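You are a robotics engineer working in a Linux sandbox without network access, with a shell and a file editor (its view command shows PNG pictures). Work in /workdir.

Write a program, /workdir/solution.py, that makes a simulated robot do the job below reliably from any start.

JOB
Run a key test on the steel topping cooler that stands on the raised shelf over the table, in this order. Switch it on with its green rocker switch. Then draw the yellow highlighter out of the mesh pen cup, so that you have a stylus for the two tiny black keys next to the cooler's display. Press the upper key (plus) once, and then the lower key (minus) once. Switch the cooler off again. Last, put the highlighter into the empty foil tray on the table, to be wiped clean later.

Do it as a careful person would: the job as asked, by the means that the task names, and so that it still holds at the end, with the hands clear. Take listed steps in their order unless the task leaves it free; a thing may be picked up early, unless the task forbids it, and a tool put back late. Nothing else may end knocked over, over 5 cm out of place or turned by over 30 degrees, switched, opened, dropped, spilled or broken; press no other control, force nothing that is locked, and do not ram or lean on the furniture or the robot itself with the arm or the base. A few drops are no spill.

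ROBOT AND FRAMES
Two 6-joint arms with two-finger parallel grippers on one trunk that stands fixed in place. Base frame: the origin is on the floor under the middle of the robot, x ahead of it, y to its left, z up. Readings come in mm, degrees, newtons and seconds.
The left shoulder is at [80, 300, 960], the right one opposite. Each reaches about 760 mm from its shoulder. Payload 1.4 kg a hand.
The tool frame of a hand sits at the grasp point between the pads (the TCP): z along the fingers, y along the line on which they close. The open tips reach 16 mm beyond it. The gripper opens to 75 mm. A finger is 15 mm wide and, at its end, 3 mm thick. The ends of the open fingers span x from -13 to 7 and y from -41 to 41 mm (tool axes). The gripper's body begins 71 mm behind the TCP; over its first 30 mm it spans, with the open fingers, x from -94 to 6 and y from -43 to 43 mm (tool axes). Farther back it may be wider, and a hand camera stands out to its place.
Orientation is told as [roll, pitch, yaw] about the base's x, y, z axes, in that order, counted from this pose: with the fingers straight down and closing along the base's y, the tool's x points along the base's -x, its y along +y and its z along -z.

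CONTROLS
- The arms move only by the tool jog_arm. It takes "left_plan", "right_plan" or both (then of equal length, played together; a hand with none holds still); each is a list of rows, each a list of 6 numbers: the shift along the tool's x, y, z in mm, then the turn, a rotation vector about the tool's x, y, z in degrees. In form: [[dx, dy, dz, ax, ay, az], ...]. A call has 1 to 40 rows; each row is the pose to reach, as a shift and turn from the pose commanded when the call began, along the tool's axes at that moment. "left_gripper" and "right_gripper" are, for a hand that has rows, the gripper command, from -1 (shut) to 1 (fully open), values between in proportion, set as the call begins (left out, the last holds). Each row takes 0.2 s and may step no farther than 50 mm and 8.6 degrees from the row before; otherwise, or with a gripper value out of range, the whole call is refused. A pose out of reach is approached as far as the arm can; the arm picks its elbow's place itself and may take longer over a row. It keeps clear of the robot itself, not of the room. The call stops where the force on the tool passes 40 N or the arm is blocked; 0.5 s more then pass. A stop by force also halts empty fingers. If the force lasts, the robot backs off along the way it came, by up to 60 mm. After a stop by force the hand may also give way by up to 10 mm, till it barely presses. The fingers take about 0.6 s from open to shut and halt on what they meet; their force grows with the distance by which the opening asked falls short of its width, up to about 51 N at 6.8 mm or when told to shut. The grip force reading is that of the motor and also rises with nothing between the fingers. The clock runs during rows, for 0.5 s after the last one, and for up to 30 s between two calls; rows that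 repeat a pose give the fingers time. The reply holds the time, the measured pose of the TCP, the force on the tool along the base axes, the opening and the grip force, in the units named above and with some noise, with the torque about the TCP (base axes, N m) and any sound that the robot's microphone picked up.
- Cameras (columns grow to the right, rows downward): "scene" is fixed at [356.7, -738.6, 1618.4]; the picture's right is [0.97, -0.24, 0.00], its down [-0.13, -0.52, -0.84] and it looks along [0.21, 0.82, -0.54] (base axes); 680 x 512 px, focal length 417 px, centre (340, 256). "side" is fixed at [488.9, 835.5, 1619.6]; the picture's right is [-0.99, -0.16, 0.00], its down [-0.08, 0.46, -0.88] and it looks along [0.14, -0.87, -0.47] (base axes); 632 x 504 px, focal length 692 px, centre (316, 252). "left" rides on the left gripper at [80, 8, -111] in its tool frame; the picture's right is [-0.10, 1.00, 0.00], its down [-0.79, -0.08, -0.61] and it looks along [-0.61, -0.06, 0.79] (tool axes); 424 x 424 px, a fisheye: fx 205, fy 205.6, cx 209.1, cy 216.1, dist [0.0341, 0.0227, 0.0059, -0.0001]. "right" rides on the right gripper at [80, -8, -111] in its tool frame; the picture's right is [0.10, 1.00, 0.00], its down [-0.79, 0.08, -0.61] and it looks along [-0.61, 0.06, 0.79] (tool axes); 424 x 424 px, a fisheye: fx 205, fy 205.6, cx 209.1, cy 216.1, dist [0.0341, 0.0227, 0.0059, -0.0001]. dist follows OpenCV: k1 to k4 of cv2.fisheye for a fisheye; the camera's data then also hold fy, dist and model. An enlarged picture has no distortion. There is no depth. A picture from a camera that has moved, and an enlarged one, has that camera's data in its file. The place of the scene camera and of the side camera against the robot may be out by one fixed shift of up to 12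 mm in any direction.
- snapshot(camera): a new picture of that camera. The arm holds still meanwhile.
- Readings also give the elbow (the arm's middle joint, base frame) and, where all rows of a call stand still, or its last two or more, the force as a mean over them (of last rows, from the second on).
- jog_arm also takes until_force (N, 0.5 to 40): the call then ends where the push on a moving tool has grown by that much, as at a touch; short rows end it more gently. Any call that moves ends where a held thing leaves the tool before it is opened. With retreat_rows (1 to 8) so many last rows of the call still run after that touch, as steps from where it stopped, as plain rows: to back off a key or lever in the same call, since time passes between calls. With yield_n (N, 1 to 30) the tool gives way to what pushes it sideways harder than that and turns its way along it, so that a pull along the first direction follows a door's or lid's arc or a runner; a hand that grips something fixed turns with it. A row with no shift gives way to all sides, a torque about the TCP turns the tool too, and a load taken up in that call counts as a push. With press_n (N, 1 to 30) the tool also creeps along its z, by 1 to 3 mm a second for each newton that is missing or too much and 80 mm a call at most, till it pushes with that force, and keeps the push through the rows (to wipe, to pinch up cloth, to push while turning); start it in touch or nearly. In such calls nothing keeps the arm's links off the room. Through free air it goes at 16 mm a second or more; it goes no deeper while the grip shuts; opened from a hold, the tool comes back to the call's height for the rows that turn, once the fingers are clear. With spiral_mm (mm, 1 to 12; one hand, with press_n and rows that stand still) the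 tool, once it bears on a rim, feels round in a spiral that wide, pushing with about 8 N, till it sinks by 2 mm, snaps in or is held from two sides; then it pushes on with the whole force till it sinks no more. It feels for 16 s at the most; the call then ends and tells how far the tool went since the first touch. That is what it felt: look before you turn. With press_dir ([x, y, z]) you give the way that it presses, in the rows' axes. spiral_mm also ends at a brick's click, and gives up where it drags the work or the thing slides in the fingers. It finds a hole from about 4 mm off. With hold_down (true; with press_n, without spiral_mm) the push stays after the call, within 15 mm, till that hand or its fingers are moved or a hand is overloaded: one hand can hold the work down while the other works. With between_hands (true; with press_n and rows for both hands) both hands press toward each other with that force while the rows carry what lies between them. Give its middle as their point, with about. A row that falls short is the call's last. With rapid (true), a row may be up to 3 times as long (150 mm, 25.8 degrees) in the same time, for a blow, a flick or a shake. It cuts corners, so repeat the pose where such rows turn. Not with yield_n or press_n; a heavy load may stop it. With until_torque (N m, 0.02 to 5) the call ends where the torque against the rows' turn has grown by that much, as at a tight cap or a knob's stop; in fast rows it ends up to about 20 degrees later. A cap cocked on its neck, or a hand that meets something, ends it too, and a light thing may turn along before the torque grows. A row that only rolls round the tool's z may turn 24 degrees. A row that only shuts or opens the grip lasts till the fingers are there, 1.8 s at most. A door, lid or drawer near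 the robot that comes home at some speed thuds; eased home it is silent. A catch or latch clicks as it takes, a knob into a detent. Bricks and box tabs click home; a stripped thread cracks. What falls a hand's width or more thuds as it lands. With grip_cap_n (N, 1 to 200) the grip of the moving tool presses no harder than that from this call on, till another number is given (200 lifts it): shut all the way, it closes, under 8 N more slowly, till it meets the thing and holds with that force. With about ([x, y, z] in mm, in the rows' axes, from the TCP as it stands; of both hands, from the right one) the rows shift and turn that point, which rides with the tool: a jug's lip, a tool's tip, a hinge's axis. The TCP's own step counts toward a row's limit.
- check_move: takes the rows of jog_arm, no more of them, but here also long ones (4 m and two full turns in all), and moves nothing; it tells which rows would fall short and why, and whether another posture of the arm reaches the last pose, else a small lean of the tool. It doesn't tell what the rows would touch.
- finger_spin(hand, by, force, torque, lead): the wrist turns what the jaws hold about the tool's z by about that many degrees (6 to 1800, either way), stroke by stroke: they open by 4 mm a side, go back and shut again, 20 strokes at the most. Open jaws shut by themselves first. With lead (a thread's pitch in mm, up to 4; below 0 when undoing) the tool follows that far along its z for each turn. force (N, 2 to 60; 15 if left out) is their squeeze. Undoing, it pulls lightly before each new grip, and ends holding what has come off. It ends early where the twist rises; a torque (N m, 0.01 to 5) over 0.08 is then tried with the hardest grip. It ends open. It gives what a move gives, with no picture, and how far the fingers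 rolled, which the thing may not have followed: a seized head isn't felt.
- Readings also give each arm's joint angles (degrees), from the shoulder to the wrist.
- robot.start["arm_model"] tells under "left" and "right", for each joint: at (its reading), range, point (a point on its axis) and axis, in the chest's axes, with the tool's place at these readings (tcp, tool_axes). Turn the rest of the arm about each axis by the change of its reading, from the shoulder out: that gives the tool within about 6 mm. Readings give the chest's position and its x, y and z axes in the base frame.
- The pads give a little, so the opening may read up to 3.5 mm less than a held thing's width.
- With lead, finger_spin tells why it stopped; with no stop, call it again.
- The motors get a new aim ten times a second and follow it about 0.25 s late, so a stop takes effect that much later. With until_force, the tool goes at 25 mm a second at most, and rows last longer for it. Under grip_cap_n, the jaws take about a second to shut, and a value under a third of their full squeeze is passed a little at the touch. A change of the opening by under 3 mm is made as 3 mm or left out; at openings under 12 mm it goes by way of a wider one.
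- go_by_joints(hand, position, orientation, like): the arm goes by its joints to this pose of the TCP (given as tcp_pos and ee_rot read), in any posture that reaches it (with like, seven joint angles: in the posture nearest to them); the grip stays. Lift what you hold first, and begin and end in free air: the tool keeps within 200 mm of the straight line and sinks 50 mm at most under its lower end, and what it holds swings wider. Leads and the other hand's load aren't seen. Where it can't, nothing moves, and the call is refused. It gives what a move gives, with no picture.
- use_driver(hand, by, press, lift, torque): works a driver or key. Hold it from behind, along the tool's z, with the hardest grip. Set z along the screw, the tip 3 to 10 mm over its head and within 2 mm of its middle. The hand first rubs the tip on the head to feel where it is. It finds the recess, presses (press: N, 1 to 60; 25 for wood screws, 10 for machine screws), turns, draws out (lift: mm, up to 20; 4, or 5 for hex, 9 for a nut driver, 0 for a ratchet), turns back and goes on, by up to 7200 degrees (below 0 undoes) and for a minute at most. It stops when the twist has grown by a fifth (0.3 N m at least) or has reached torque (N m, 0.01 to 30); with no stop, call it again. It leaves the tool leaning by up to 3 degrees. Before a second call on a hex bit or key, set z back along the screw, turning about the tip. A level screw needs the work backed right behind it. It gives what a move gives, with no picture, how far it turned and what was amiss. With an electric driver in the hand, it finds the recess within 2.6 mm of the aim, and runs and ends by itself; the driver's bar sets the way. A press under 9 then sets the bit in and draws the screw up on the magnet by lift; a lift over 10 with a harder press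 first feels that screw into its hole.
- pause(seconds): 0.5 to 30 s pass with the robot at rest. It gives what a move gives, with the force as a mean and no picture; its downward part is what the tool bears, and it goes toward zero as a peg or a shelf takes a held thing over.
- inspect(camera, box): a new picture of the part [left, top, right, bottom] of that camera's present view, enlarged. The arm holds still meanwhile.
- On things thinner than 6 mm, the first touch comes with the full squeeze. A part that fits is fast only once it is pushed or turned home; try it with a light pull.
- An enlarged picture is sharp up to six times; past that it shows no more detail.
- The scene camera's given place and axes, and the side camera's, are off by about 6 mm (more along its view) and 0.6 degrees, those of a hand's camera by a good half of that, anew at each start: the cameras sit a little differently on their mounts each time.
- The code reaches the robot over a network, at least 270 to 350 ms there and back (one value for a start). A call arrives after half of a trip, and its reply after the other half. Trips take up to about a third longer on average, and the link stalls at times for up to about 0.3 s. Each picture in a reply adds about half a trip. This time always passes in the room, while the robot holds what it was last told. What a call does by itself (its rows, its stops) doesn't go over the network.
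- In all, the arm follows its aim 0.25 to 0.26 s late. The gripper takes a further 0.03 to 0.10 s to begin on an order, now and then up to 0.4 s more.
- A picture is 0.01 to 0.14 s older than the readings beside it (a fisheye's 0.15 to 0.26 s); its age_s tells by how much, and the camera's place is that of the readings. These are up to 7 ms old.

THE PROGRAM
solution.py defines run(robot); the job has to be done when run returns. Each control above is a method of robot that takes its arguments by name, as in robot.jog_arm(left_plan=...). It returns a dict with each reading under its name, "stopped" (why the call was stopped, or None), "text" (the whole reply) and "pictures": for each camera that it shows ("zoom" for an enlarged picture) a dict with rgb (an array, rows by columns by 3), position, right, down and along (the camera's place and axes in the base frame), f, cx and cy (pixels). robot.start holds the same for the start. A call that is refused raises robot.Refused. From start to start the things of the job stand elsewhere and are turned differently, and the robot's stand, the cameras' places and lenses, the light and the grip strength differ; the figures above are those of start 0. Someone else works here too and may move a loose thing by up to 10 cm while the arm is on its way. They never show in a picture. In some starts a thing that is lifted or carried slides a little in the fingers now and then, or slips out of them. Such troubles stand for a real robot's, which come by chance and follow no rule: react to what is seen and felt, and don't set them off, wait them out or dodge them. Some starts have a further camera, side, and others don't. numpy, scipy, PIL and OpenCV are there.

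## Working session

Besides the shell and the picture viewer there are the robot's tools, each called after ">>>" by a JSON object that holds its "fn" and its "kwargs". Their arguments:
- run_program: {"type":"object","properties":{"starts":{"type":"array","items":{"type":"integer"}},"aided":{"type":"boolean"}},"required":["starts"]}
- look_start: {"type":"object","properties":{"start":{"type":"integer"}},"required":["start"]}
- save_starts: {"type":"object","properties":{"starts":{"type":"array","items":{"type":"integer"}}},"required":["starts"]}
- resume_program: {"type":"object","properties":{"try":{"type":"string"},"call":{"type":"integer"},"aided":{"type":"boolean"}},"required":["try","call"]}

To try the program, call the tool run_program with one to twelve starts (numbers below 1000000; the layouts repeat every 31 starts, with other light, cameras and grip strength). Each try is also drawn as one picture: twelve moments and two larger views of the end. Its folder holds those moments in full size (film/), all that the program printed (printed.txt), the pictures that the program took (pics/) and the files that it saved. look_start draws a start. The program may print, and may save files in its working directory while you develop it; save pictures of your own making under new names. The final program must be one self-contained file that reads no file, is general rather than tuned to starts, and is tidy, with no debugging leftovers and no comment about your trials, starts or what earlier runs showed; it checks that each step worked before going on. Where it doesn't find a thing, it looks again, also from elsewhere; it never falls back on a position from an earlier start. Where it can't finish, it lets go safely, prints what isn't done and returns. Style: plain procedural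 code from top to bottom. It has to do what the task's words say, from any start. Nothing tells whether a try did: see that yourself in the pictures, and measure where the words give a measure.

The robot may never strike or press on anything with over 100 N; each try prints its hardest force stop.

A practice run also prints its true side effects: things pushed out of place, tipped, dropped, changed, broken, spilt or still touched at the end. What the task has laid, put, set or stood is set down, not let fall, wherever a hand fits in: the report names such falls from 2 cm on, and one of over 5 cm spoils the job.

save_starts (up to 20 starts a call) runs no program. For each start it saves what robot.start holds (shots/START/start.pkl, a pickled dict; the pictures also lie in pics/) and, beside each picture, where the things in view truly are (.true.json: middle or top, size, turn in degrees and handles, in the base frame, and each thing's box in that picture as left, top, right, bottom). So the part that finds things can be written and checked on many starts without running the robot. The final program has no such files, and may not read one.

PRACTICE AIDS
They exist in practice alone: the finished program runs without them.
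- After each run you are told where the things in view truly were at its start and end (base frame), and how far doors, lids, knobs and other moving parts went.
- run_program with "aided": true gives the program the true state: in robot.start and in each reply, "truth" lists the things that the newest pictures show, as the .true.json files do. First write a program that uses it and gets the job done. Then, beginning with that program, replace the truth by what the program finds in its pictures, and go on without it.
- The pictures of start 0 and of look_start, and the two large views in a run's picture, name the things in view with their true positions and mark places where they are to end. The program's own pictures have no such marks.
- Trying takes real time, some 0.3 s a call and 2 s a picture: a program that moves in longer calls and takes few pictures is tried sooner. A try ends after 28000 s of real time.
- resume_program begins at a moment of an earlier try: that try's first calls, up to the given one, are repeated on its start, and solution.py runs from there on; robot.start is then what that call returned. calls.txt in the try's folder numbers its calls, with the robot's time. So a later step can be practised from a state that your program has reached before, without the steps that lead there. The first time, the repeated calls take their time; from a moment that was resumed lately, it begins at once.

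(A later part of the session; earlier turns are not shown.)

```bash
cd /workdir && cat src/g_pen.py src/z_run.py
```

```text
# ---------------------------------------------------------------- taking the highlighter
# A grasp is told by which end it is near, its spin round the highlighter and a twist off that spin,
# its distance from the middle, and the slant between the fingers and the highlighter.

END, SPIN, TWIST, OFFSET, SLANT = grid([0, 180], [0, 90, 180, 270], [0, -14, 14], [20, 40, 47], np.arange(-100, 121, 5)).T
GRASPS = (pose(turn(END[:, None] * AHEAD) @ turn((SPIN + TWIST)[:, None] * UP), [0, 0, 0])
          @ pose(turn(-SLANT[:, None] * LEFT), -OFFSET[:, None] * UP) @ shift(-9 * np.clip(abs(SLANT) / 30 - 1.3, 0, 1)[:, None] * UP))
AWKWARD = np.abs(TWIST) / 4 + np.where((OFFSET == 47) & (abs(SLANT - 25) <= 25), np.abs(SLANT - 22) / 10 + SPIN % 180 / 30, 100 + (SLANT > 0))


def note_pen(rig, pen):
    """Remember where the loose highlighter is and, if it leans on the rim of its cup, where that stands."""
    rig["pen"] = pen
    up = pen[:3, 2] * np.sign(pen[2, 2])
    if up[2] > 0.7:
        rim = pen[:3, 3] + up * (TABLE_Z + 98 - pen[2, 3]) / up[2]
        rig["cup"] = shift(rim - 24 * unit(up * [1, 1, 0]) - 98 * UP)


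def find_pen(rig):
    for camera in viewpoints(rig):
        picture = photograph(rig, camera)
        eye = picture["pose"][:3, 3]
        for patch in yellow_patches(picture, 4):
            way = room_rays(picture, patch.mean(0))
            spot = eye + way * (TABLE_Z + 50 - eye[2]) / min(way[2], -0.05)
            if box_distance(carry(inv(rig["panel"]), spot)[:2] - [0, -200], [400, 700]) > 0:
                continue
            zoom = photograph(rig, camera, spot + 70 * CORNERS)
            for part in yellow_patches(zoom, 7 * zoom["f"] / length(spot - eye))[:2]:
                view = graze(zoom, part)
                pen = search_pen([view]) if view else None
                if pen is not None:
                    return note_pen(rig, pen)
    raise Stuck("the highlighter was not found")


def view_pen(rig, hand, guess, doubt):
    """A view of the highlighter through a hand's camera, if it lies within doubt mm of the guess."""
    picture = photograph(rig, hand, carry(guess, CORNERS * (PEN_HALF + doubt / 2)))
    eye = picture["pose"][:3, 3]
    patches = [patch for patch in yellow_patches(picture, 7 * picture["f"] / length(guess[:3, 3] - eye))
               if passing(guess, eye, room_rays(picture, patch.mean(0, keepdims=True)))[0] < doubt]
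    view = patches and graze(picture, np.concatenate([patch for patch in patches if len(patch) > 0.1 * len(patches[0])]))
    if not view:
        raise Stuck("the highlighter isn't where it was")
    return view


def measure_grasp(rig):
    """See how the highlighter sits between the pads, which keep two of its faces square. Gives how far it has slid."""
    hand, corners = rig["holder"], carry(rig["grasp"], CORNERS * PEN_HALF)
    across = np.round(rig["grasp"][1, :3] / np.abs(rig["grasp"][1, :3]).max() * 0.51)
    R = rig["grasp"][:3, :3]
    guess = tool_pose(rig, hand) @ pose(turn(np.degrees(np.cross(R @ across, LEFT))) @ R, rig["grasp"][:3, 3] * [1, 0, 1])
    sigma = np.r_[np.where(across, 0.4, 5), np.where(across, 8, 0.4)]
    pen, _, share = fit_pen([view_pen(rig, hand, guess, 25)], guess, sigma)
    if share < 0.5:
        raise Stuck("the highlighter doesn't sit square in the fingers")
    rig["grasp"] = inv(tool_pose(rig, hand)) @ pen
    return length(carry(rig["grasp"], CORNERS * PEN_HALF) - corners).max()


def close_on_pen(rig, hand, pen, number, views, sigma, play):
    """Come up to the highlighter by eye, with so much play on either side, and shut the fingers on it."""
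    width = 2 * PEN_HALF[int(SPIN[number] % 180 == 0)]
    set_fingers(rig, hand, width + 2 * play)
    glide(rig, hand, pen @ GRASPS[number] @ shift(-60 * UP))
    for back in (34, 0, 0, 0, None):
        seen, _, share = fit_pen(views + [view_pen(rig, hand, pen, 20)], pen, sigma)
        if share < 0.45 or length(seen[:3, 3] - pen[:3, 3]) > 25:
            raise Stuck("the highlighter has moved")
        pen = seen
        if back is None or length(step_of(inv(tool_pose(rig, hand)) @ pen @ GRASPS[number])[:3]) < 2.5:
            break
        glide(rig, hand, pen @ GRASPS[number] @ shift(-back * UP), 6)
    set_fingers(rig, hand, 0)
    if not -3.5 < opening(rig, hand) - width < 1:
        set_fingers(rig, hand, width + 2 * play)
        raise Stuck("the fingers missed the highlighter")
    return inv(tool_pose(rig, hand)) @ pen


def plan_pick(rig, hand):
    """The number of the best grasp on the loose highlighter, or None; and the way to lift it."""
    along = rig["pen"][:3, 2]
    lift = shift(112 * unit(UP + 0.8 * along * along[2]))
    poses = rig["pen"] @ GRASPS
    cost = AWKWARD + strain(inverse(rig[hand], lift @ poses)[1]) + np.where(poses[:, 2, 2] < -0.3, 0, np.inf)
    return best_pose(rig, hand, poses, cost + np.abs(np.abs(SLANT) - 90 + 70 * abs(along[2])) / 60, 4, width=40), lift


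def pick_up(rig, hand):
    """Pick the loose highlighter up: with this hand if it gets it by its end, else with any that reaches it."""
    number = plan_pick(rig, hand)[0]
    if (number is None or AWKWARD[number] >= 100) and plan_pick(rig, other(hand))[0] is not None:
        hand = other(hand)
    elif number is None:
        hand = nearer_hand(rig, rig["pen"])
    withdraw(rig, other(hand))
    set_fingers(rig, hand, 75)
    views = []
    for bearing in (-36, 36):
        if not aim_camera(rig, hand, rig["pen"][:3, 3], 230, bearing):
            raise Stuck("the highlighter is out of reach")
        views.append(view_pen(rig, hand, rig["pen"], 70))
    pen = search_pen(views)
    if pen is None:
        raise Stuck("the highlighter could not be measured")
    note_pen(rig, pen)
    number, lift = plan_pick(rig, hand)
    if number is None:
        raise Stuck("no grasp reaches the highlighter")
    above = pen @ GRASPS[number] @ shift(-60 * UP)
    travel(rig, hand, shift(max(ABOVE_THINGS + 20 - above[2, 3], 0) * UP) @ above)
    grasp = close_on_pen(rig, hand, pen, number, views, [8] * 6, 9)
    rig.update(holder=hand, grasp=grasp, pen=None)
    glide(rig, hand, lift @ tool_pose(rig, hand))
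    measure_grasp(rig)


def hand_over(rig):
    """Pass the highlighter to the other hand, above the table, which takes it by its free end."""
    giver, taker, random = rig["holder"], other(rig["holder"]), rig["random"]
    back = shift(-60 * UP)
    places = random.uniform([-420, -850, -220], [-150, 0, -100], (60000, 3))
    pens = rig["panel"] @ pose(Rotation.from_quat(random.normal(size=(60000, 4))).as_matrix(), places)
    giving, spare = inverse(rig[giver], pens @ inv(rig["grasp"]))
    leaving, spare_after = inverse(rig[giver], pens @ inv(rig["grasp"]) @ back)
    cost = 2 * strain(np.minimum(spare, spare_after)) + np.maximum(-230 - places[:, 0], 0) / 25 + places[:, 2] / 100
    usable = np.isfinite(cost) & (length(pens[:, :3, 3] - rig[taker]["foot"]) < 820)
    spots, numbers = random.choice(np.flatnonzero(usable), 120000), random.choice(np.flatnonzero(AWKWARD < AWKWARD.min() + 3.2), 120000)
    taking, spare = inverse(rig[taker], pens[spots] @ GRASPS[numbers])
    coming, spare_before = inverse(rig[taker], pens[spots] @ GRASPS[numbers] @ back)

    def roomy(part):
        tests = ((taker, taking[part], giving[spots[part]]), (taker, coming[part], giving[spots[part]]),
                 (giver, giving[spots[part]], taking[part]))
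        return np.all([gaps(rig, hand, q, 50, beside, high=True).min(-1) > 12 for hand, q, beside in tests], 0)

    crowding = np.maximum(70 - length(GRASPS[numbers, :3, 3] - inv(rig["grasp"])[:3, 3]), 0) / 4
    best = cheapest(cost[spots] + AWKWARD[numbers] + crowding + 2 * strain(np.minimum(spare, spare_before)), roomy)
    if best is None:
        raise Stuck("the hands can't meet to pass the highlighter")
    withdraw(rig, taker)
    set_fingers(rig, taker, 50)
    travel(rig, giver, giving[spots[best]])
    travel(rig, taker, coming[best])
    if measure_grasp(rig) > 15:
        raise Stuck("the highlighter has slid in the fingers")
    grasp = close_on_pen(rig, taker, tool_pose(rig, giver) @ rig["grasp"], numbers[best], [], [5, 5, 5, 2, 2, 1], 13)
    set_fingers(rig, giver, 50)
    rig.update(holder=taker, grasp=grasp)
    glide(rig, giver, tool_pose(rig, giver) @ back)
    withdraw(rig, giver)
    measure_grasp(rig)


# ---------------------------------------------------------------- the job

def get_ready(rig):
    """Find the cooler, the highlighter and the tray, and calibrate both arms on the cooler's panel."""
    raise_hands(rig)
    find_panel(rig)
    first = nearer_hand(rig, rig["panel"])
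    for hand in (first, other(first)):
        withdraw(rig, other(hand))
        if not learn_arm(rig, hand) and hand == first:
            raise Stuck("the panel could not be measured")
    clear_hands(rig)
    find_pen(rig)
    find_tray(rig)


def clear_hands(rig):
    for hand in HANDS:
        withdraw(rig, hand)


def back_off(rig):
    """After a setback, draw each hand back from what it is near, and take the empty ones out of the way."""
    for hand in sorted(HANDS, key=lambda hand: hand == rig["holder"]):
        if gaps(rig, hand, joints(rig, hand)).min() < 30:
            glide(rig, hand, tool_pose(rig, hand) @ shift(-60 * UP))
        if hand != rig["holder"]:
            withdraw(rig, hand)


def let_go(rig):
    """Set a held highlighter down on a free part of the table."""
    if rig["holder"]:
        poses = plan_laying(rig, on_table(rig, -190, -300) @ pose(turn(90 * UP), 0 * UP), np.array([450, 100]))[1]
        if poses is None:
            raise Stuck("there is no place to set the highlighter down")
        hover(rig, rig["holder"], poses[0])
        set_down(rig, poses)
    clear_hands(rig)


def attempt(rig, action, *arguments):
    """Do a step, starting it anew after a setback. False if it fails again and again."""
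    rig["heard"] = ""
    for rig["setbacks"] in range(8):
        try:
            if rig["setbacks"]:
                back_off(rig)
            action(rig, *arguments)
            return True
        except (Stuck, rig["robot"].Refused) as trouble:
            print("Setback:", trouble)
    return False


def run(robot):
    rig = new_rig(robot)
    steps = [("find the things", get_ready), ("switch the cooler on", switch, True),
             ("draw the highlighter", take_stylus), ("press plus", press_key, PLUS_KEY),
             ("press minus", press_key, MINUS_KEY), ("switch the cooler off", switch, False),
             ("put the highlighter into the tray", put_in_tray), ("take the hands away", clear_hands)]
    while steps and attempt(rig, *steps[0][1:]):
        steps.pop(0)
    if steps:
        attempt(rig, let_go)
        print("Not done:", ", ".join(entry[0] for entry in steps))
```

```bash
cd /workdir && cat src/a_geom.py src/b_cam.py src/c_arm.py src/d_fit.py
```

```text
import cv2
import numpy as np
from scipy import ndimage
from scipy.optimize import least_squares
from scipy.spatial.transform import Rotation

# ---------------------------------------------------------------- geometry (mm, degrees)

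UP = np.array([0.0, 0.0, 1.0])
FINGERS_DOWN = np.diag([-1.0, 1.0, -1.0])


def unit(v):
    v = np.asarray(v, float)
    return v / (np.linalg.norm(v, axis=-1, keepdims=True) + 1e-12)


def length(v):
    return np.linalg.norm(v, axis=-1)


def turn(vector):
    return Rotation.from_rotvec(np.radians(vector)).as_matrix()


def turn_of(R):
    return np.degrees(Rotation.from_matrix(R).as_rotvec())


def pose(R, p):
    R, p = np.asarray(R, float), np.asarray(p, float)
    T = np.zeros(np.broadcast_shapes(R.shape[:-2], p.shape[:-1]) + (4, 4))
    T[..., :3, :3], T[..., :3, 3], T[..., 3, 3] = R, p, 1
    return T


def shift(p):
    return pose(np.eye(3), p)


def step(d):
    """The pose of a shift d[:3] and a turn d[3:]."""
    d = np.asarray(d, float)
    return pose(turn(d[..., 3:]), d[..., :3])


def step_of(T):
    return np.concatenate([T[..., :3, 3], turn_of(T[..., :3, :3])], -1)


def inv(T):
    return np.linalg.inv(T)


def carry(T, points):
    """Points of a frame, told in its parent; T may be a stack of poses."""
    points = np.asarray(points, float)
    moved = np.atleast_2d(points) @ np.swapaxes(T[..., :3, :3], -1, -2) + T[..., None, :3, 3]
    return moved if points.ndim > 1 else moved[..., 0, :]


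def axes(z, y):
    """The orientation with this z axis and a y axis as near to y as can be."""
    z = unit(z)
    x = unit(np.cross(y, z))
    return np.stack([x, np.cross(z, x), z], -1)


def grid(*ranges):
    return np.stack(np.meshgrid(*ranges, indexing="ij"), -1).reshape(-1, len(ranges)).astype(float)


def angle(a, b):
    return np.degrees(np.arccos(np.clip(np.sum(unit(a) * unit(b), -1), -1, 1)))


def box_distance(points, half):
    """How far points lie outside a box round the origin (below 0: inside)."""
    beyond = np.abs(points) - half
    return length(np.maximum(beyond, 0)) + np.minimum(beyond.max(-1), 0)


# ---------------------------------------------------------------- pictures

def camera_pose(picture):
    R = np.c_[picture["right"], picture["down"], picture["along"]]
    return pose(Rotation.from_matrix(R).as_matrix(), picture["position"])


def fisheye_radius(picture, theta):
    k = picture["dist"]
    return theta * np.polyval([k[3], k[2], k[1], k[0], 1], theta ** 2)


def pixels(picture, points):
    """Where points of the camera's frame show (column, row)."""
    xy, z = points[..., :2], points[..., 2:]
    if picture.get("model") == "fisheye":
        r = length(xy)[..., None] + 1e-9
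        xy = xy / r * fisheye_radius(picture, np.arctan2(r, z))
    else:
        xy = xy / np.maximum(z, 1e-3)
    return xy * [picture["f"], picture.get("fy", picture["f"])] + [picture["cx"] - 0.5, picture["cy"] - 0.5]


def rays(picture, uv):
    """Unit directions, in the camera's frame, of these pixels."""
    xy = (np.asarray(uv, float) + 0.5 - [picture["cx"], picture["cy"]]) / [picture["f"], picture.get("fy", picture["f"])]
    r = length(xy)[..., None] + 1e-9
    if picture.get("model") == "fisheye":
        table = np.linspace(0, 1.6, 400)
        theta = np.interp(r, fisheye_radius(picture, table), table)
    else:
        theta = np.arctan(r)
    return np.concatenate([xy / r * np.sin(theta), np.cos(theta)], -1)


def room_rays(picture, uv):
    return rays(picture, uv) @ picture["pose"][:3, :3].T


def inside(picture, uv, margin=2):
    rows, columns = picture["rgb"].shape[:2]
    return np.all((uv >= margin) & (uv <= [columns - 1 - margin, rows - 1 - margin]), -1)


def sample(image, uv):
    return ndimage.map_coordinates(image, [uv[..., 1], uv[..., 0]], order=1, mode="nearest")


def colours(picture, blur=0.7):
    return cv2.GaussianBlur(picture["rgb"].astype(np.float32), (0, 0), blur)


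def brightness(picture, blur=0.7):
    return colours(picture, blur).mean(2)


def blobs(mask, least):
    """The connected patches of a mask as arrays of pixels, the largest first."""
    count, labels, stats, _ = cv2.connectedComponentsWithStats(mask.astype(np.uint8))
    order = sorted(range(1, count), key=lambda i: -stats[i, cv2.CC_STAT_AREA])
    return [np.argwhere(labels == i)[:, ::-1] for i in order[:12] if stats[i, cv2.CC_STAT_AREA] >= least]


def outline(picture, T, parts, spacing=3.0, trim=0.0):
    """Points on the silhouettes of convex parts, their outward normals in the picture and their part numbers."""
    points, ahead, owner = [], [], []
    for number, part in enumerate(parts):
        seen = carry(T, part)
        flat = seen @ axes(seen.mean(0), [0.01, 1, 0])
        hull = cv2.convexHull((1000 * flat[:, :2] / flat[:, 2:]).astype(np.float32), returnPoints=False).ravel()
        ring = np.r_[hull, hull[0]]
        sides = length(np.diff(pixels(picture, seen[ring]), axis=0)) + 1e-9
        ends = np.r_[0, np.cumsum(sides)]
        at = np.arange(spacing / 2, ends[-1], max(spacing, ends[-1] / 400))
        side = np.searchsorted(ends, at) - 1
        keep = np.minimum(at - ends[side], ends[side + 1] - at) >= trim
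        at, side = at[keep], side[keep]
        first, last = part[ring[side]], part[ring[side + 1]]
        points.append(first + (last - first) * ((at - ends[side]) / sides[side])[:, None])
        ahead.append(unit(last - first))
        owner.append(np.full(len(at), number))
    points, ahead = np.concatenate(points), np.concatenate(ahead)
    tangent = unit(pixels(picture, carry(T, points + 0.05 * ahead)) - pixels(picture, carry(T, points)))
    return points, tangent[:, ::-1] * [1, -1], np.concatenate(owner)


def find_edges(image, uv, normals, reach):
    """Along each normal, the place where the image rises most steeply, and that rise."""
    offsets = np.arange(-reach - 1, reach + 1.01, 0.5)
    profile = sample(image, uv[:, None] + offsets[:, None] * normals[:, None])
    rise = ndimage.gaussian_filter1d(profile, 1.2, axis=1, order=1, mode="nearest") * 2
    best = 1 + np.argmax((rise * (1 - 0.3 * np.abs(offsets) / (reach + 1)))[:, 1:-1], 1)
    before, peak, after = (rise[np.arange(len(uv)), best + k] for k in (-1, 0, 1))
    fine = np.clip(0.5 * (before - after) / np.minimum(before - 2 * peak + after, -1e-6), -1, 1)
    return uv + (offsets[best] + 0.5 * fine)[:, None] * normals, np.where(np.abs(offsets[best]) <= reach, peak, 0)


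# ---------------------------------------------------------------- the arms' kinematics

JOINTS = [0, 1, 3, 4, 5, 6]
FINGERS_AHEAD = turn([0, -90, 0]) @ FINGERS_DOWN
AHEAD, LEFT = np.eye(3)[:2]


def arm_geometry(start, hand):
    """The links as complex numbers (outward, up) in the arm's plane at zero joint angles."""
    model, chest = start["arm_model"][hand], np.array(start["chest position"])
    q = np.array(model["at"])[JOINTS]
    point, axis = np.array(model["point"])[JOINTS] + chest, unit(np.array(model["axis"])[JOINTS])
    R = np.array(model["tool_axes"]).T
    wrist = point[5] + axis[5] * ((point[4] - point[5]) @ axis[5])
    outward = np.cross(axis[1], UP)
    links = np.diff([point[0], point[1], point[2], point[3], wrist], axis=0) @ (outward + 1j * UP)
    links = links * np.exp(1j * np.radians(np.r_[0, np.cumsum(q[1:4])]))
    swing_axis = turn(axis[1] * (q[1:4].sum() - 90)) @ UP
    signs = np.sign([axis[0] @ UP, 1, 1, 1, axis[4] @ swing_axis, axis[5] @ R[:, 2]])
    limits = np.array(model["range"], float)[JOINTS]
    limits[2, 0] = np.degrees(np.angle(links[2] / links[1]))
    return dict(foot=point[0], links=links, signs=signs, limits=limits, tcp=R.T @ (model["tcp"] + chest - wrist))


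def skeleton(arm, q):
    """Shoulder, elbow and the two wrist points."""
    yaw = np.radians(q[..., 0] * arm["signs"][0])[..., None]
    pitch = np.concatenate([np.zeros_like(yaw), np.cumsum(q[..., 1:4], -1)], -1)
    plane = np.cumsum(arm["links"] * np.exp(-1j * np.radians(pitch)), -1)
    return arm["foot"] + np.stack([plane.real * np.cos(yaw), plane.real * np.sin(yaw), plane.imag], -1)


def forward(arm, q):
    q = np.asarray(q, float)
    a = (q - [0, 0, 0, 0, 90, 0]) * arm["signs"]
    R = (turn(a[..., :1] * UP) @ turn((a[..., 1:4].sum(-1, keepdims=True) - 90) * LEFT)
         @ turn(a[..., 4:5] * UP) @ turn(a[..., 5:] * AHEAD) @ FINGERS_AHEAD)
    return pose(R, skeleton(arm, q)[..., 3, :] + R @ arm["tcp"])


def inverse(arm, T):
    """Joint angles for a pose, and the degrees to spare at the nearest joint limit (below 0: out of reach)."""
    R = T[..., :3, :3]
    wrist = T[..., :3, 3] - R @ arm["tcp"] - arm["foot"]
    yaw = np.degrees(np.arctan2(wrist[..., 1], wrist[..., 0]))
    M = turn(-yaw[..., None] * UP) @ R @ FINGERS_AHEAD.T
    pitch = np.degrees(np.arctan2(-M[..., 2, 0], M[..., 0, 0])) + 90
    swing = np.degrees(np.arcsin(np.clip(M[..., 1, 0], -1, 1)))
    roll = np.degrees(np.arctan2(-M[..., 1, 2], M[..., 1, 1]))
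    shoulder, upper, fore, short = arm["links"]
    span = length(wrist[..., :2]) + 1j * wrist[..., 2] - shoulder - short * np.exp(-1j * np.radians(pitch))
    bend = np.arccos(np.clip((abs(span) ** 2 - abs(upper) ** 2 - abs(fore) ** 2) / (2 * abs(upper * fore)), -1, 1))
    elbow = bend + np.angle(fore / upper)
    lift = np.degrees(np.angle((upper + fore * np.exp(-1j * elbow)) / span))
    elbow = np.degrees(elbow)
    q = np.stack([yaw, lift, elbow, pitch - lift - elbow, swing, roll], -1) * arm["signs"] + [0, 0, 0, 0, 90, 0]
    spare = np.minimum(q - arm["limits"][:, 0], arm["limits"][:, 1] - q).min(-1)
    return q, spare - np.maximum(abs(span) - abs(upper) - abs(fore), 0)


def fit_outline(picture, image, T, parts, sigma, reaches, keep=None, trim=0.0):
    """Lay a model's outline on the edges where the image rises outward.

    sigma is the doubt about the given pose (shift and turn in the model's frame), reaches the search widths in mm.
    Gives the pose, the share of the outline that met an edge, and the pose's information matrix.
    """
    prior = T
    scale = picture["f"] / length(carry(T, np.concatenate(parts).mean(0)))
    coarse = max(1.0, scale / 2)
    for reach in reaches:
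        points, normals, _ = outline(picture, T, parts, 2.5 * coarse, trim * coarse)
        uv = pixels(picture, carry(T, points))
        used = inside(picture, uv, 4) & (keep(points, uv) if keep else True)
        if used.sum() < 12:
            return T, 0.0, np.zeros((6, 6))
        edges, rise = find_edges(image, uv[used], normals[used], np.ceil(2 * reach * max(scale, 1)) / 2)
        clear = rise > max(0.3 * np.percentile(rise, 75), 1e-3)
        points, normals, edges = points[used][clear], normals[used][clear], edges[clear]

        def misses(d):
            return np.sum((pixels(picture, carry(T @ step(d), points)) - edges) * normals, -1) / coarse

        for _ in range(5):
            miss = misses(np.zeros(6))
            slope = (misses(1e-3 * np.eye(6)) - miss).T / 1e-3
            weight = 1 / (1 + (miss / (0.4 * max(reach, 1))) ** 2)
            information = slope.T @ (slope * weight[:, None])
            pull = step_of(inv(prior) @ T) / np.square(sigma)
            T = T @ step(-np.linalg.solve(information + np.diag(1 / np.square(sigma)), slope.T @ (miss * weight) + pull))
    return T, np.sum(np.abs(misses(np.zeros(6))) < 0.8) / used.sum(), information


def pattern_match(picture, image, poses, dark, light):
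    """For each pose, how well the image correlates with a pattern of dark and light points."""
    pattern = np.r_[np.zeros(len(dark)), np.ones(len(light))]
    scores = []
    for chunk in np.array_split(poses, 1 + len(poses) // 3000):
        uv = pixels(picture, carry(chunk, np.r_[dark, light]))
        seen, values = inside(picture, uv), sample(image, uv)
        mean = (values * seen).sum(1, keepdims=True) / (seen.sum(1, keepdims=True) + 1e-6)
        scores.append(unit((values - mean) * seen) @ unit(pattern - pattern.mean()))
    return np.concatenate(scores)


# ---------------------------------------------------------------- the cooler's panel
# Its frame lies in the rocker's middle: x into the cooler, y to the left, z up.

TABLE_Z = 850.0
SHELF_Z = 1108.0
ROCKER_Z = 1250.0
ROCKER_ON = np.array([-4.6, 0.0, 9.5])
ROCKER_OFF = np.array([-4.6, 0.0, -9.5])
PLUS_KEY = np.array([-4.0, -29.5, -39.3])
MINUS_KEY = np.array([-4.0, -29.5, -58.3])
VENTS = grid([7.6], -80.8 - 14 * np.arange(9), 28.9 - 26 * np.arange(5))
VENT = grid([0], [-2.93, 2.93], [-8.42, 8.42])
FRAMES = [grid([4.3, 7.6], [-47.7, 56.7], [-67.4, -30.7]), grid([5.7, 7.6], [-13.9, 13.9], [-16.4, 16.4])]
PANEL_DARK = np.r_[VENTS, grid([4], np.linspace(-43, 52, 12), [-63, -35]), grid([4], [-43, -15, 52], [-55, -49, -43])]
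PANEL_LIGHT = np.r_[VENTS + [0, 7, 0], VENTS[:5] + [0, 14, 0], VENTS[::2] + [0, 0, 13],
                    grid([7.6], np.linspace(-43, 52, 8), [-74, -24]), grid([7.6], [-55, 62], [-62, -49, -36])]


def search_panel(picture, camera):
    """The panel's pose in the camera's frame, sought round every green spot; None if it isn't there."""
    rgb = colours(picture)
    green = (rgb[..., 1] - rgb[..., 0] > 0.15 * (rgb[..., 1] + rgb[..., 0] + 20)) & (rgb[..., 1] > rgb[..., 2] + 4)
    gray = brightness(picture)
    for blob in blobs(green, 8):
        ray = rays(picture, blob.mean(0))
        way = camera[:3, :3] @ ray
        depths = np.geomspace(130, 1100, 130)
        depths = depths[np.abs(camera[2, 3] + depths * way[2] - ROCKER_Z) < 30 + 0.12 * depths]
        depths = depths[np.abs(np.log(np.sqrt(len(blob)) * depths / picture["f"] / 20)) < 0.6]
        if not len(depths):
            continue
        facing = np.degrees(np.arctan2(way[1], way[0]))
        trials = grid(depths, facing + np.arange(-66, 67, 6), [-4, 0, 4], np.arange(-8, 9, 2))
        R = turn(trials[:, 1:2] * UP) @ turn(trials[:, 2:3] * LEFT) @ turn(trials[:, 3:] * AHEAD)
        poses = pose(camera[:3, :3].T @ R, trials[:, :1] * ray)
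        scores = pattern_match(picture, gray, poses, PANEL_DARK, PANEL_LIGHT)
        if scores.max() > 0.55:
            return poses[np.argmax(scores)]
    return None


def fit_panel(picture, guess, doubt, covers):
    """The panel's pose in the camera's frame, up to doubt mm from a guess, with its information; or None.

    covers are balls (centres in the camera's frame, and radii) that hide a part of it.
    """
    def shown(points):
        return (angle(carry(guess, points)[:, None], covers[0]) > np.degrees(covers[1] / length(covers[0]))).all(1)

    gray = brightness(picture)
    span = np.linspace(-doubt, doubt, 2 * int(doubt / 2.5) + 1)
    poses = shift(grid(span, span, [-doubt / 2, 0, doubt / 2]) @ axes(guess[:3, 3], LEFT).T) @ guess
    scores = pattern_match(picture, gray, poses, PANEL_DARK[shown(PANEL_DARK)], PANEL_LIGHT[shown(PANEL_LIGHT)])
    parts = FRAMES + list(VENTS[shown(VENTS), None] + VENT)
    T, share, information = fit_outline(picture, gray, poses[scores.argmax()], parts, [20, 20, 20, 3, 3, 3], (4, 3, 2, 1.2), trim=1)
    return (T, information) if share > 0.4 else None


# ---------------------------------------------------------------- the fingers, as their camera sees them

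FINGERTIP = np.array([6.3, 0.0, 15.6])
FINGER = FINGERTIP + [[0, 0, 0], [0, 1.4, 0], [-10, 0, 0], [-10, 1.4, 0], [-18, 0, -8], [2, 0, -25], [2, 6, -25]]


def fit_fingers(picture, tool, opening):
    """Where the point midway between the fingertips lies in the camera's frame; None if they don't stand out."""
    parts = [(FINGER + [0, opening / 2, 0]) * [1, side, 1] for side in (-1, 1)]
    gray = np.log(brightness(picture) + 30)

    def near_tip(points, uv=None):
        return (points - FINGERTIP) @ [0.85, 0, 0.52] > -10.5

    points, normals, _ = outline(picture, tool, parts, 1.5)
    points, normals = points[near_tip(points)], normals[near_tip(points)]
    poses = shift(grid(np.arange(-11, 11.1, 0.7), np.arange(-11, 11.1, 0.7), np.arange(-14, 15, 2))) @ tool
    uv = pixels(picture, carry(poses, points))
    width = 1.2 * picture["f"] / 205
    contrast = np.minimum(sample(gray, uv + width * normals) - sample(gray, uv - width * normals), 0.4).mean(1)
    T, share, _ = fit_outline(picture, brightness(picture), poses[np.argmax(contrast)], parts,
                              [8, 8, 8, 0.01, 0.01, 0.01], (1, 0.7), near_tip)
    return carry(T, FINGERTIP) if share > 0.68 else None
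```

```bash
cd /workdir && cat src/d_pen.py src/d_tray.py src/e_move.py
```

```text
# ---------------------------------------------------------------- the highlighter in pictures
# Its frame lies in its middle: x across its width, y across its thickness, z along it.

PEN_HALF = np.array([12.0, 7.0, 59.0])
PEN_ROUNDING = 4.0
CORNERS = grid([-1, 1], [-1, 1], [-1, 1])


def yellowness(picture):
    """How much yellow each pixel holds, and where it is the highlighter's kind."""
    red, green, blue = np.moveaxis(colours(picture, 0.9), 2, 0)
    yellow = np.minimum(2 * green - red - blue, red - blue)
    return yellow, yellow > 0.2 * (green + blue + 40)


def yellow_patches(picture, bridge):
    """The pixels of each yellow patch, the largest first; gaps of up to bridge pixels don't part a patch."""
    mask = yellowness(picture)[1]
    joined = cv2.dilate(mask.astype(np.uint8), np.ones((int(bridge) + 1,) * 2, np.uint8))
    patches = [blob[mask[blob[:, 1], blob[:, 0]]] for blob in blobs(joined, 1)]
    return [patch for patch in patches if len(patch) > 4 + bridge ** 2 / 2]


def graze(picture, patch):
    """A view of a patch: the eye, and the rays from it along the patch's outline."""
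    hull = cv2.convexHull((patch[:, None] + CORNERS[::2, :2] / 2).reshape(-1, 2).astype(np.float32))[:, 0]
    ring = np.r_[hull, hull[:1]] @ [1, 1j]
    along = np.r_[0, np.cumsum(np.abs(np.diff(ring)))]
    ring = np.interp(np.linspace(0, along[-1], 100, endpoint=False), along, ring)
    tangent = np.roll(ring, -1) - np.roll(ring, 1)
    uv, rise = find_edges(-yellowness(picture)[0], np.c_[ring.real, ring.imag], unit(np.c_[tangent.imag, -tangent.real]), 3)
    clear = inside(picture, uv) & (rise > 0.15 * np.percentile(rise, 80))
    return (picture["pose"][:3, 3], room_rays(picture, uv[clear])) if clear.sum() > 30 else None


def passing(pen, eye, ways):
    """By how many mm each ray from the eye passes the highlighter (below 0: cuts it)."""
    eye, ways = carry(inv(pen), eye), ways @ pen[:3, :3]
    depth = np.full(len(ways), length(eye))
    for span in (60, 8):
        depths = depth[:, None] + np.linspace(-span, span, 17)
        gap = box_distance(eye + depths[..., None] * ways[:, None], PEN_HALF - PEN_ROUNDING)
        depth = depths[np.arange(len(ways)), gap.argmin(1)]
    return gap.min(1) - PEN_ROUNDING


def overhang(pen, eye, ways):
    """By how many mm the highlighter stands out beyond a view's outline, in directions all round."""
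    frame = axes(ways.mean(0), ways[0])
    around = turn(np.arange(0, 360, 12)[:, None] * UP)[:, :2, 0].T
    seen, corners = ways @ frame, (carry(pen, CORNERS * (PEN_HALF - PEN_ROUNDING)) - eye) @ frame
    return (corners[..., :2] @ around + PEN_ROUNDING - corners[..., 2:] * (seen[:, :2] @ around / seen[:, 2:]).max(0)).max(-2)


def fit_pen(views, guess, sigma):
    """The pose that fits the views, the last one best; the fit's cost; and the share of the worst view that fits."""
    def gaps(x, measure):
        slips = np.r_[x[6:], 0, 0, 0].reshape(-1, 3)
        return [measure(guess @ step(x[:6]), eye + slip, ways) / (0.2 + length(eye - guess[:3, 3]) / 1000)
                for (eye, ways), slip in zip(views, slips)]

    def misses(x, measure, soft, weight):
        gap = np.concatenate(gaps(x, measure))
        return np.r_[weight * soft * np.sign(gap) * np.sqrt(np.log1p(np.square(gap / soft))), x / doubt]

    doubt = np.r_[sigma, np.full(3 * len(views) - 3, 2.0)]
    x = np.zeros(len(doubt))
    for stage in ((overhang, 10, 0.2), (passing, 5, 0.5), (passing, 1.5, 0.5)):
        result = least_squares(misses, x, x_scale=np.minimum(doubt, 3), ftol=1e-3, max_nfev=25, args=stage)
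        x = result.x
    return guess @ step(x[:6]), result.cost, min(np.mean(np.abs(gap) < 2.5) for gap in gaps(x, passing))


def search_pen(views):
    """The highlighter's pose, whether it leans in its cup or lies on the table or the shelf; None if nothing fits."""
    yaws = turn(np.arange(0, 360, 10)[:, None] * UP)
    rests = [(TABLE_Z + 64, turn(17 * LEFT)), (TABLE_Z + 54, turn(35 * AHEAD)), (TABLE_Z + 28, turn(68 * AHEAD)),
             (TABLE_Z + 7, turn(90 * AHEAD)), (TABLE_Z + 12, turn(90 * LEFT)), (SHELF_Z + 7, turn(90 * AHEAD))]
    guesses = []
    for z, R in rests:
        middle = np.mean([eye + ways.mean(0) * abs((z - eye[2]) / ways[:, 2].mean()) for eye, ways in views], 0)
        poses = pose(yaws[:, None] @ R, middle + grid(np.arange(-18, 19, 6), np.arange(-18, 19, 6), [0])).reshape(-1, 4, 4)
        misses = sum(np.abs(overhang(poses, *view)).mean(1) for view in views)
        guesses.append((misses.min(), poses[misses.argmin()]))
    doubt = 10 if len(views) > 1 else 5
    fits = [fit_pen(views, T, [doubt] * 6) for _, T in sorted(guesses, key=lambda guess: guess[0])[:3]]
    pen, _, share = min(fits, key=lambda fit: fit[1])
    return pen if share > 0.55 else None


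# ---------------------------------------------------------------- the tray in pictures
# Its frame lies in the middle of its floor, x along it.

TRAY_RIM = np.array([99.0, 64.0, 42.0])
TRAY_FLOOR = np.array([80.0, 45.0])


def search_tray(picture, frame, spread):
    """The tray's pose, up to spread (x, y) from a frame on the table, and how plainly its rim shows (0 to 1)."""
    cell = 1.5
    half = int((length(spread) + 125) / cell)
    size = 2 * half + 1
    cells = grid([0], np.arange(-half, half + 1), np.arange(-half, half + 1))[:, ::-1] * cell
    uv = pixels(picture, carry(inv(picture["pose"]) @ frame, cells + TRAY_RIM * UP)).reshape(size, size, 2)
    top = cv2.remap(np.log(colours(picture) + 30), uv.astype(np.float32), None, cv2.INTER_CUBIC)
    down, across = np.gradient(cv2.GaussianBlur(top, (0, 0), 0.6), axis=(0, 1))
    doubled = ndimage.gaussian_filter(((across + 1j * down) ** 2).mean(2), 1.0) * inside(picture, uv, 4)
    strength, heading = np.abs(doubled) / (np.abs(doubled) + 0.012 ** 2), np.angle(doubled)
    allowed = (box_distance(cells[:, :2], spread) < 0).reshape(size, size).astype(np.float32)
    best = (frame, 0.0)
    for yaw in np.arange(-90, 90, 1.5):
        level = cv2.getRotationMatrix2D((half, half), yaw, 1)
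        agree = np.cos(heading - np.float32(np.radians(2 * yaw)))
        score = cv2.warpAffine(allowed, level, (size, size))
        for axis, sign in ((0, 1), (1, -1)):
            edges = cv2.warpAffine(strength * cv2.pow(np.maximum(sign * agree, 0), 6), level, (size, size))
            side = ndimage.uniform_filter1d(edges, int(2 * (TRAY_RIM[1 - axis] - 16) / cell), axis)
            side = ndimage.maximum_filter1d(side, 3, 1 - axis).clip(0)
            away = round(TRAY_RIM[axis] / cell)
            score = score * np.roll(side, away, 1 - axis) * np.roll(side, -away, 1 - axis)
        if score.max() ** 0.25 > best[1]:
            best = (frame @ pose(turn(yaw * UP), [0, 0, 0]) @ shift(cells[score.argmax()]), score.max() ** 0.25)
    return best


# ---------------------------------------------------------------- the robot's state and its calibration

HANDS = ("left", "right")
FRICTION_BAND = np.array([0.22, 0.65, 0.5, 0.45, 0.3, 0.2])
STIFFNESS = np.array([80.0, 80, 80, 10, 10, 10])


class Stuck(Exception):
    """A step could not be done."""


class Stopped(Stuck):
    """A move was cut short."""


def new_rig(robot):
    rig = dict(robot=robot, reading=robot.start, panel=None, cup=None, tray=None, pen=None, holder=None, grasp=None,
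               sights=[], heard="", random=np.random.default_rng(0))
    for hand in HANDS:
        rig[hand] = arm_geometry(robot.start, hand)
        mount = inv(read_tool(rig, hand)) @ camera_pose(robot.start["pictures"][hand])
        rig[hand].update(mount=mount, offsets=np.zeros(6), mount_error=np.zeros(6), foot_error=np.zeros(3),
                         command=None, fingertips=[], lag=np.outer([-1, 1], FRICTION_BAND))
    return rig


def other(hand):
    return HANDS[hand == "left"]


def nearer_hand(rig, frame):
    return min(HANDS, key=lambda hand: length(frame[:3, 3] - rig[hand]["foot"]))


def read_tool(rig, hand):
    R = Rotation.from_euler("xyz", rig["reading"][hand + "_ee_rot"], degrees=True).as_matrix()
    return pose(R @ FINGERS_DOWN, rig["reading"][hand + "_tcp_pos"])


def opening(rig, hand):
    return rig["reading"][hand + "_grip_width"]


def jacobian(arm, q, point=(0, 0, 0)):
    """mm that a point of the tool moves for a degree of each joint."""
    places = np.stack([carry(forward(arm, q + nudge), point) for nudge in 0.01 * np.eye(7, 6)], -1)
    return (places[..., :6] - places[..., 6:]) / 0.01


def joints(rig, hand):
    """The true joint angles: the readings, sharpened by the read tool position, plus the calibrated offsets."""
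    arm = rig[hand]
    q = np.array(rig["reading"][hand + "_joint angles"], float)[JOINTS]
    J = jacobian(arm, q)
    miss = read_tool(rig, hand)[:3, 3] + arm["foot_error"] - forward(arm, q)[:3, 3]
    return q + J.T @ np.linalg.solve(J @ J.T + 4 * np.eye(3), miss) + arm["offsets"]


def tool_pose(rig, hand):
    return forward(rig[hand], joints(rig, hand))


def mount(rig, hand):
    return rig[hand]["mount"] @ step(rig[hand]["mount_error"])


def listen(rig, reply):
    rig["heard"] += " ".join(line for line in reply["text"].splitlines() if line.startswith("heard"))
    return reply


def photograph(rig, camera, around=None, margin=8):
    """A picture, enlarged round these points of the room if given; its "pose" is the camera's best known pose."""
    lens = rig["robot"].start["pictures"][camera]
    place = tool_pose(rig, camera) @ mount(rig, camera) if camera in HANDS else camera_pose(lens)
    if around is None:
        picture = listen(rig, rig["robot"].snapshot(camera=camera))["pictures"][camera]
    else:
        uv = pixels(lens, carry(inv(place), around))
        size = np.array(lens["rgb"].shape[1::-1])
        half = np.clip(np.ptp(uv, axis=0).max() / 2 + margin, 30, 120)
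        middle = np.clip((uv.min(0) + uv.max(0)) / 2, half, size - half)
        box = [int(v) for v in np.r_[middle - half, middle + half]]
        picture = listen(rig, rig["robot"].inspect(camera=camera, box=box))["pictures"]["zoom"]
    return dict(picture, pose=place)


def calibrate(rig):
    """Fit each arm's joint offsets, camera mount and foot, and the panel's place, to all that has been seen of them."""
    def unpack(x):
        return dict(left=np.split(x[:15], [6, 12]), right=np.split(x[15:30], [6, 12])), pose(turn(x[33] * UP), x[30:33])

    def misses(x):
        errors, panel = unpack(x)
        out = [[(panel[2, 3] - ROCKER_Z) / 2], x[:30] / np.tile([0.8, 1, 1, 2.5, 2.5, 3, 3, 3, 5, 0.3, 0.3, 0.3, 12, 6, 5], 2)]
        for hand in HANDS:
            if rig[hand]["fingertips"]:
                seen = np.median(rig[hand]["fingertips"], 0)
                out.append((carry(rig[hand]["mount"] @ step(errors[hand][1]), seen) - FINGERTIP) / 0.2)
        for hand, q, seen, weight in rig["sights"]:
            arm, (offsets, mount_error, foot_error) = rig[hand], errors[hand]
            camera = shift(foot_error - arm["foot_error"]) @ forward(arm, q + offsets) @ arm["mount"] @ step(mount_error)
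            out.append(weight @ step_of(inv(camera @ seen) @ panel))
        return np.concatenate(out)

    parts = ("offsets", "mount_error", "foot_error")
    x = np.concatenate([rig[hand][part] for hand in HANDS for part in parts] + [step_of(rig["panel"])[[0, 1, 2, 5]]])
    errors, rig["panel"] = unpack(least_squares(misses, x, loss="soft_l1", f_scale=2.5).x)
    for hand in HANDS:
        rig[hand].update(zip(parts, errors[hand]), foot=rig[hand]["foot"] - rig[hand]["foot_error"] + errors[hand][2])


# ---------------------------------------------------------------- keeping clear

HAND_BALLS = np.array([[-19, -20, -92, 26], [-19, 20, -92, 26], [-69, -20, -92, 26], [-69, 20, -92, 26],
                       [-44, 0, -125, 36], [-44, 0, -166, 46], [10, 0, -125, 14], [45, 0, -120, 14], [82, 0, -116, 24]])
FINGER_BALLS = np.array([[0, 1, 11, 5], [3, 2, 2, 6], [-8, 2, 4, 6], [-17, 2, -4, 6], [1, 5, -12, 9], [-14, 5, -15, 9],
                         [-28, 5, -19, 9], [-3, 10, -32, 13], [-26, 10, -35, 13], [-48, 9, -41, 13],
                         [-8, 14, -55, 18], [-40, 14, -58, 18], [-74, 12, -56, 17]])
FURNITURE = [([-4, -208, -142], [420, 1100, 330]), ([-64, -205, -185], [420, 1100, -126]),
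             ([-64, -200, -400], [-20, -150, -142]), ([-314, -2500, -445], [450, 1500, -400]),
             ([-65, -1090, -400], [420, -685, -280]), ([110, -1090, -400], [420, -685, 0])]
STAND = [([-130, -390, 0], [130, 390, 895]), ([-90, -70, 0], [70, 70, 1800])]
ABOVE_THINGS = TABLE_Z + 128


def balls(rig, hand, q, width=None):
    """Balls (centres and radii) that cover the arm, the hand and what it holds."""
    arm = rig[hand]
    half = (opening(rig, hand) if width is None else width) / 2
    own = [HAND_BALLS] + [(FINGER_BALLS + [0, half, 0, 0]) * [1, side, 1, 1] for side in (-1, 1)]
    if rig["holder"] == hand:
        own.append(np.c_[carry(rig["grasp"], grid([-5, 5], [0], np.linspace(-52, 52, 8))), np.full(16, 7)])
    own = np.concatenate(own)
    bones = skeleton(arm, q)
    along = np.array([[0.5, 0.5, 0, 0], [0, 1, 0, 0], [0, 0.75, 0.25, 0], [0, 0.5, 0.5, 0], [0, 0.25, 0.75, 0], [0, 0, 1, 0]])
    short = unit(bones[..., 3, :] - bones[..., 2, :])
    motor = bones[..., 3, :] + 55 * np.cross(short, unit(np.cross(UP, bones[..., 0, :] - arm["foot"])))
    centres = np.concatenate([along @ bones, motor[..., None, :], carry(forward(arm, q), own[:, :3])], -2)
    return centres, np.r_[np.full(7, 42), own[:, 3]]


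def gaps(rig, hand, q, width=None, beside=None, high=False):
    """For each ball of an arm in these postures, the gap to the room and to the other arm (in the postures beside).

    With high, all the space in which loose things may stand on the table counts as taken.
    The fingertips and the highlighter, which are meant to touch things, are given 10 mm of grace.
    """
    centres, radii = balls(rig, hand, q, width)
    others, sizes = balls(rig, other(hand), joints(rig, other(hand)) if beside is None else beside,
                          None if beside is None else width)
    found = [(length(centres[..., None, :] - others[..., None, :, :]) - sizes).min(-1)]
    boxes = [(np.eye(4), box) for box in STAND] + [(rig["panel"], box) for box in FURNITURE]
    for frame, box in boxes + [(rig["pen"], [-PEN_HALF, PEN_HALF])]:
        if frame is not None:
            found.append(box_distance(carry(inv(frame), centres) - np.mean(box, 0), np.ptp(box, axis=0) / 2))
    for frame, half, rounding, height in ((rig["cup"], [0, 0], 41, 98), (rig["tray"], TRAY_RIM[:2] - 22, 18, 42)):
        if frame is not None:
            local = carry(inv(frame), centres)
            found.append(np.hypot(box_distance(local[..., :2], half) - rounding, np.maximum(local[..., 2] - height, 0)) - 3)
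    if high:
        found.append(centres[..., 2] - ABOVE_THINGS)
    return np.min(found, 0) - radii + 10 * (radii < 10)


def cheapest(cost, allowed):
    """The number of the cheapest choice of finite cost that passes a test (of many numbers at once), or None."""
    order = np.argsort(cost)[:min(np.isfinite(cost).sum(), 15000)]
    for first in range(0, len(order), 200):
        part = order[first:first + 200]
        passed = part[allowed(part)]
        if len(passed):
            return passed[0]
    return None


def strain(spare):
    """The cost of a posture with so many degrees to spare."""
    return np.where(spare > 5, 40 / np.maximum(spare, 1), np.inf)


def best_pose(rig, hand, poses, cost, room, **options):
    """The number of the cheapest pose that the arm can take with so much room, or None."""
    q, spare = inverse(rig[hand], poses)
    return cheapest(cost + strain(spare), lambda part: gaps(rig, hand, q[part], **options).min(-1) > room)


def route(rig, hand, goal):
    """Postures that lead to the goal with room to spare, by way of one more if the straight way is tight."""
    start = joints(rig, hand)
    wanted = {high: np.minimum(gaps(rig, hand, np.array([start, goal]), high=high).min(0) - 4, 35) for high in (True, False)}

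    def clear(*way):
        points = np.concatenate([np.linspace(a, b, 25) for a, b in zip(way, way[1:])])
        return all((gaps(rig, hand, points, high=high) >= least).all() for high, least in wanted.items())

    if clear(start, goal):
        return [goal]
    vias = (start + (goal - start) * rig["random"].random((500, 1))
            + rig["random"].normal(size=(500, 6)) * [15, 22, 22, 25, 15, 15])
    vias = np.clip(vias, rig[hand]["limits"][:, 0] + 8, rig[hand]["limits"][:, 1] - 8)
    for via in vias[np.argsort(length(vias - start) + length(vias - goal))]:
        if clear(start, via) and clear(via, goal):
            return [via, goal]
    raise Stuck("the arm has no clear way")


# ---------------------------------------------------------------- moving

def jog(rig, hand, rows, width=None, **options):
    if width is not None:
        options[hand + "_gripper"] = float(np.clip(width / 37.5 - 1, -1, 1))
    options[hand + "_plan"] = np.asarray(rows, float).tolist()
    rig["reading"] = listen(rig, rig["robot"].jog_arm(**options))
    return rig["reading"]


def set_fingers(rig, hand, width, grip_cap_n=200):
    return jog(rig, hand, np.zeros((3, 6)), width, grip_cap_n=grip_cap_n)


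def check_hold(rig):
    if rig["holder"] and opening(rig, rig["holder"]) < 8:
        rig["holder"] = None
        raise Stuck("the highlighter slipped out of the fingers")


def anchor(rig, hand):
    """Command the pose where the hand is, so that the commanded pose, which rows count from, is known."""
    arm = rig[hand]
    arm["command"] = joints(rig, hand) - arm["offsets"]
    try:
        rig["reading"] = rig["robot"].go_by_joints(
            hand=hand, position=rig["reading"][hand + "_tcp_pos"], orientation=rig["reading"][hand + "_ee_rot"],
            like=rig["reading"][hand + "_joint angles"])
    except rig["robot"].Refused:
        pass


def command(rig, hand, aims, pace=35.0):
    """Lead the motors' aim through these joint angles, at up to pace mm a row."""
    arm = rig[hand]
    way = [arm["command"]]
    for aim in aims:
        aim = np.clip(aim - arm["offsets"], arm["limits"][:, 0] + 1, arm["limits"][:, 1] - 1)
        fine = np.linspace(way[-1], aim, 41)
        moves = step_of(inv(forward(arm, fine[:-1])) @ forward(arm, fine[1:]))
        count = int(40 * max(length(moves[:, :3]).max() / pace, length(moves[:, 3:]).max() / 7,
                             np.abs(aim - way[-1]).max() / 360)) + 1
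        way += list(np.linspace(way[-1], aim, count + 1)[1:])
    way.append(way[-1])
    for first in range(1, len(way), 40):
        part = np.array(way[first:first + 40])
        reply = jog(rig, hand, step_of(inv(forward(arm, arm["command"])) @ forward(arm, part)))
        arm["command"] = part[-1]
        if reply["stopped"] or "out of reach" in reply["text"]:
            anchor(rig, hand)
            check_hold(rig)
            raise Stopped("the arm was stopped")
        check_hold(rig)


def spring(rig, hand):
    """How far each joint's aim is ahead of the joint."""
    return rig[hand]["command"] + rig[hand]["offsets"] - joints(rig, hand)


def friction_lead(arm, turns, lead):
    """How far each joint's aim has to be ahead for these turns; a joint that stands still keeps the lead that it has."""
    return np.where(np.abs(turns) < 0.03, lead, np.choose(turns > 0, arm["lag"]))


def follow(rig, hand, postures, pace=35.0, learn=True):
    """Move through postures, and learn from where the joints stop how far friction holds them back."""
    way, aims, lead = [joints(rig, hand)] + list(postures), [], spring(rig, hand)
    for before, after in zip(way, way[1:]):
        had, lead = lead, friction_lead(rig[hand], after - before, lead)
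        aims += [before + lead, after + lead] if np.abs(lead - had).max() > 0.3 else [after + lead]
    command(rig, hand, aims, pace)
    for lag, sign in zip(rig[hand]["lag"], (-1, 1)):
        moved = learn & (sign * (way[-1] - way[-2]) >= 0.03)
        lag += 0.6 * moved * (sign * np.clip(sign * spring(rig, hand), -FRICTION_BAND, 3 * FRICTION_BAND) - lag)


def travel(rig, hand, goal):
    """Go to a posture or a pose through free air."""
    follow(rig, hand, route(rig, hand, goal if np.ndim(goal) == 1 else inverse(rig[hand], goal)[0]))


def straight(rig, hand, start, end, pace):
    """Postures along the straight way between two poses."""
    move = step_of(inv(start) @ end)
    count = int(max(length(move[:3]) / pace, length(move[3:]) / 5)) + 1
    return inverse(rig[hand], start @ step(np.linspace(0 * move, move, count + 1)[1:]))[0]


def glide(rig, hand, T, pace=10.0, learn=True):
    """Move the tool to a pose in a straight line, at pace mm a row."""
    follow(rig, hand, straight(rig, hand, tool_pose(rig, hand), T, pace), learn=learn)


def aim_camera(rig, hand, target, distance, bearing=0.0):
    """Take a hand to where its camera looks down on a place, from so many degrees aside if it can. False if it can't."""
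    toward = target - rig[hand]["foot"]
    yaw, pitch, back = grid(np.arange(-48, 49, 8), np.arange(10, 91, 8), distance + np.arange(0, 400, 15)).T
    R = turn((yaw + np.degrees(np.arctan2(toward[1], toward[0])))[:, None] * UP) @ turn(pitch[:, None] * LEFT) @ FINGERS_AHEAD
    poses = pose(R, target) @ shift(back[:, None] * [0.1, 0, -1] - mount(rig, hand)[:3, 3])
    best = best_pose(rig, hand, poses, back / 40 + np.abs(yaw - bearing) / 10 + np.abs(pitch - 66) / 12, 30, high=True)
    if best is not None:
        travel(rig, hand, poses[best])
    return best is not None


def viewpoints(rig):
    """Cameras that overlook the table: the fixed ones, then the hands' cameras, taken to one place after another."""
    yield from (camera for camera in rig["robot"].start["pictures"] if camera not in HANDS)
    for y in (-400, -50, -650, 250):
        target = carry(rig["panel"], [-150, y, -400])
        for hand in sorted(HANDS, key=lambda hand: length(target - rig[hand]["foot"])):
            if aim_camera(rig, hand, target, 380):
                yield hand
                travel(rig, hand, lookout(rig, hand))
```

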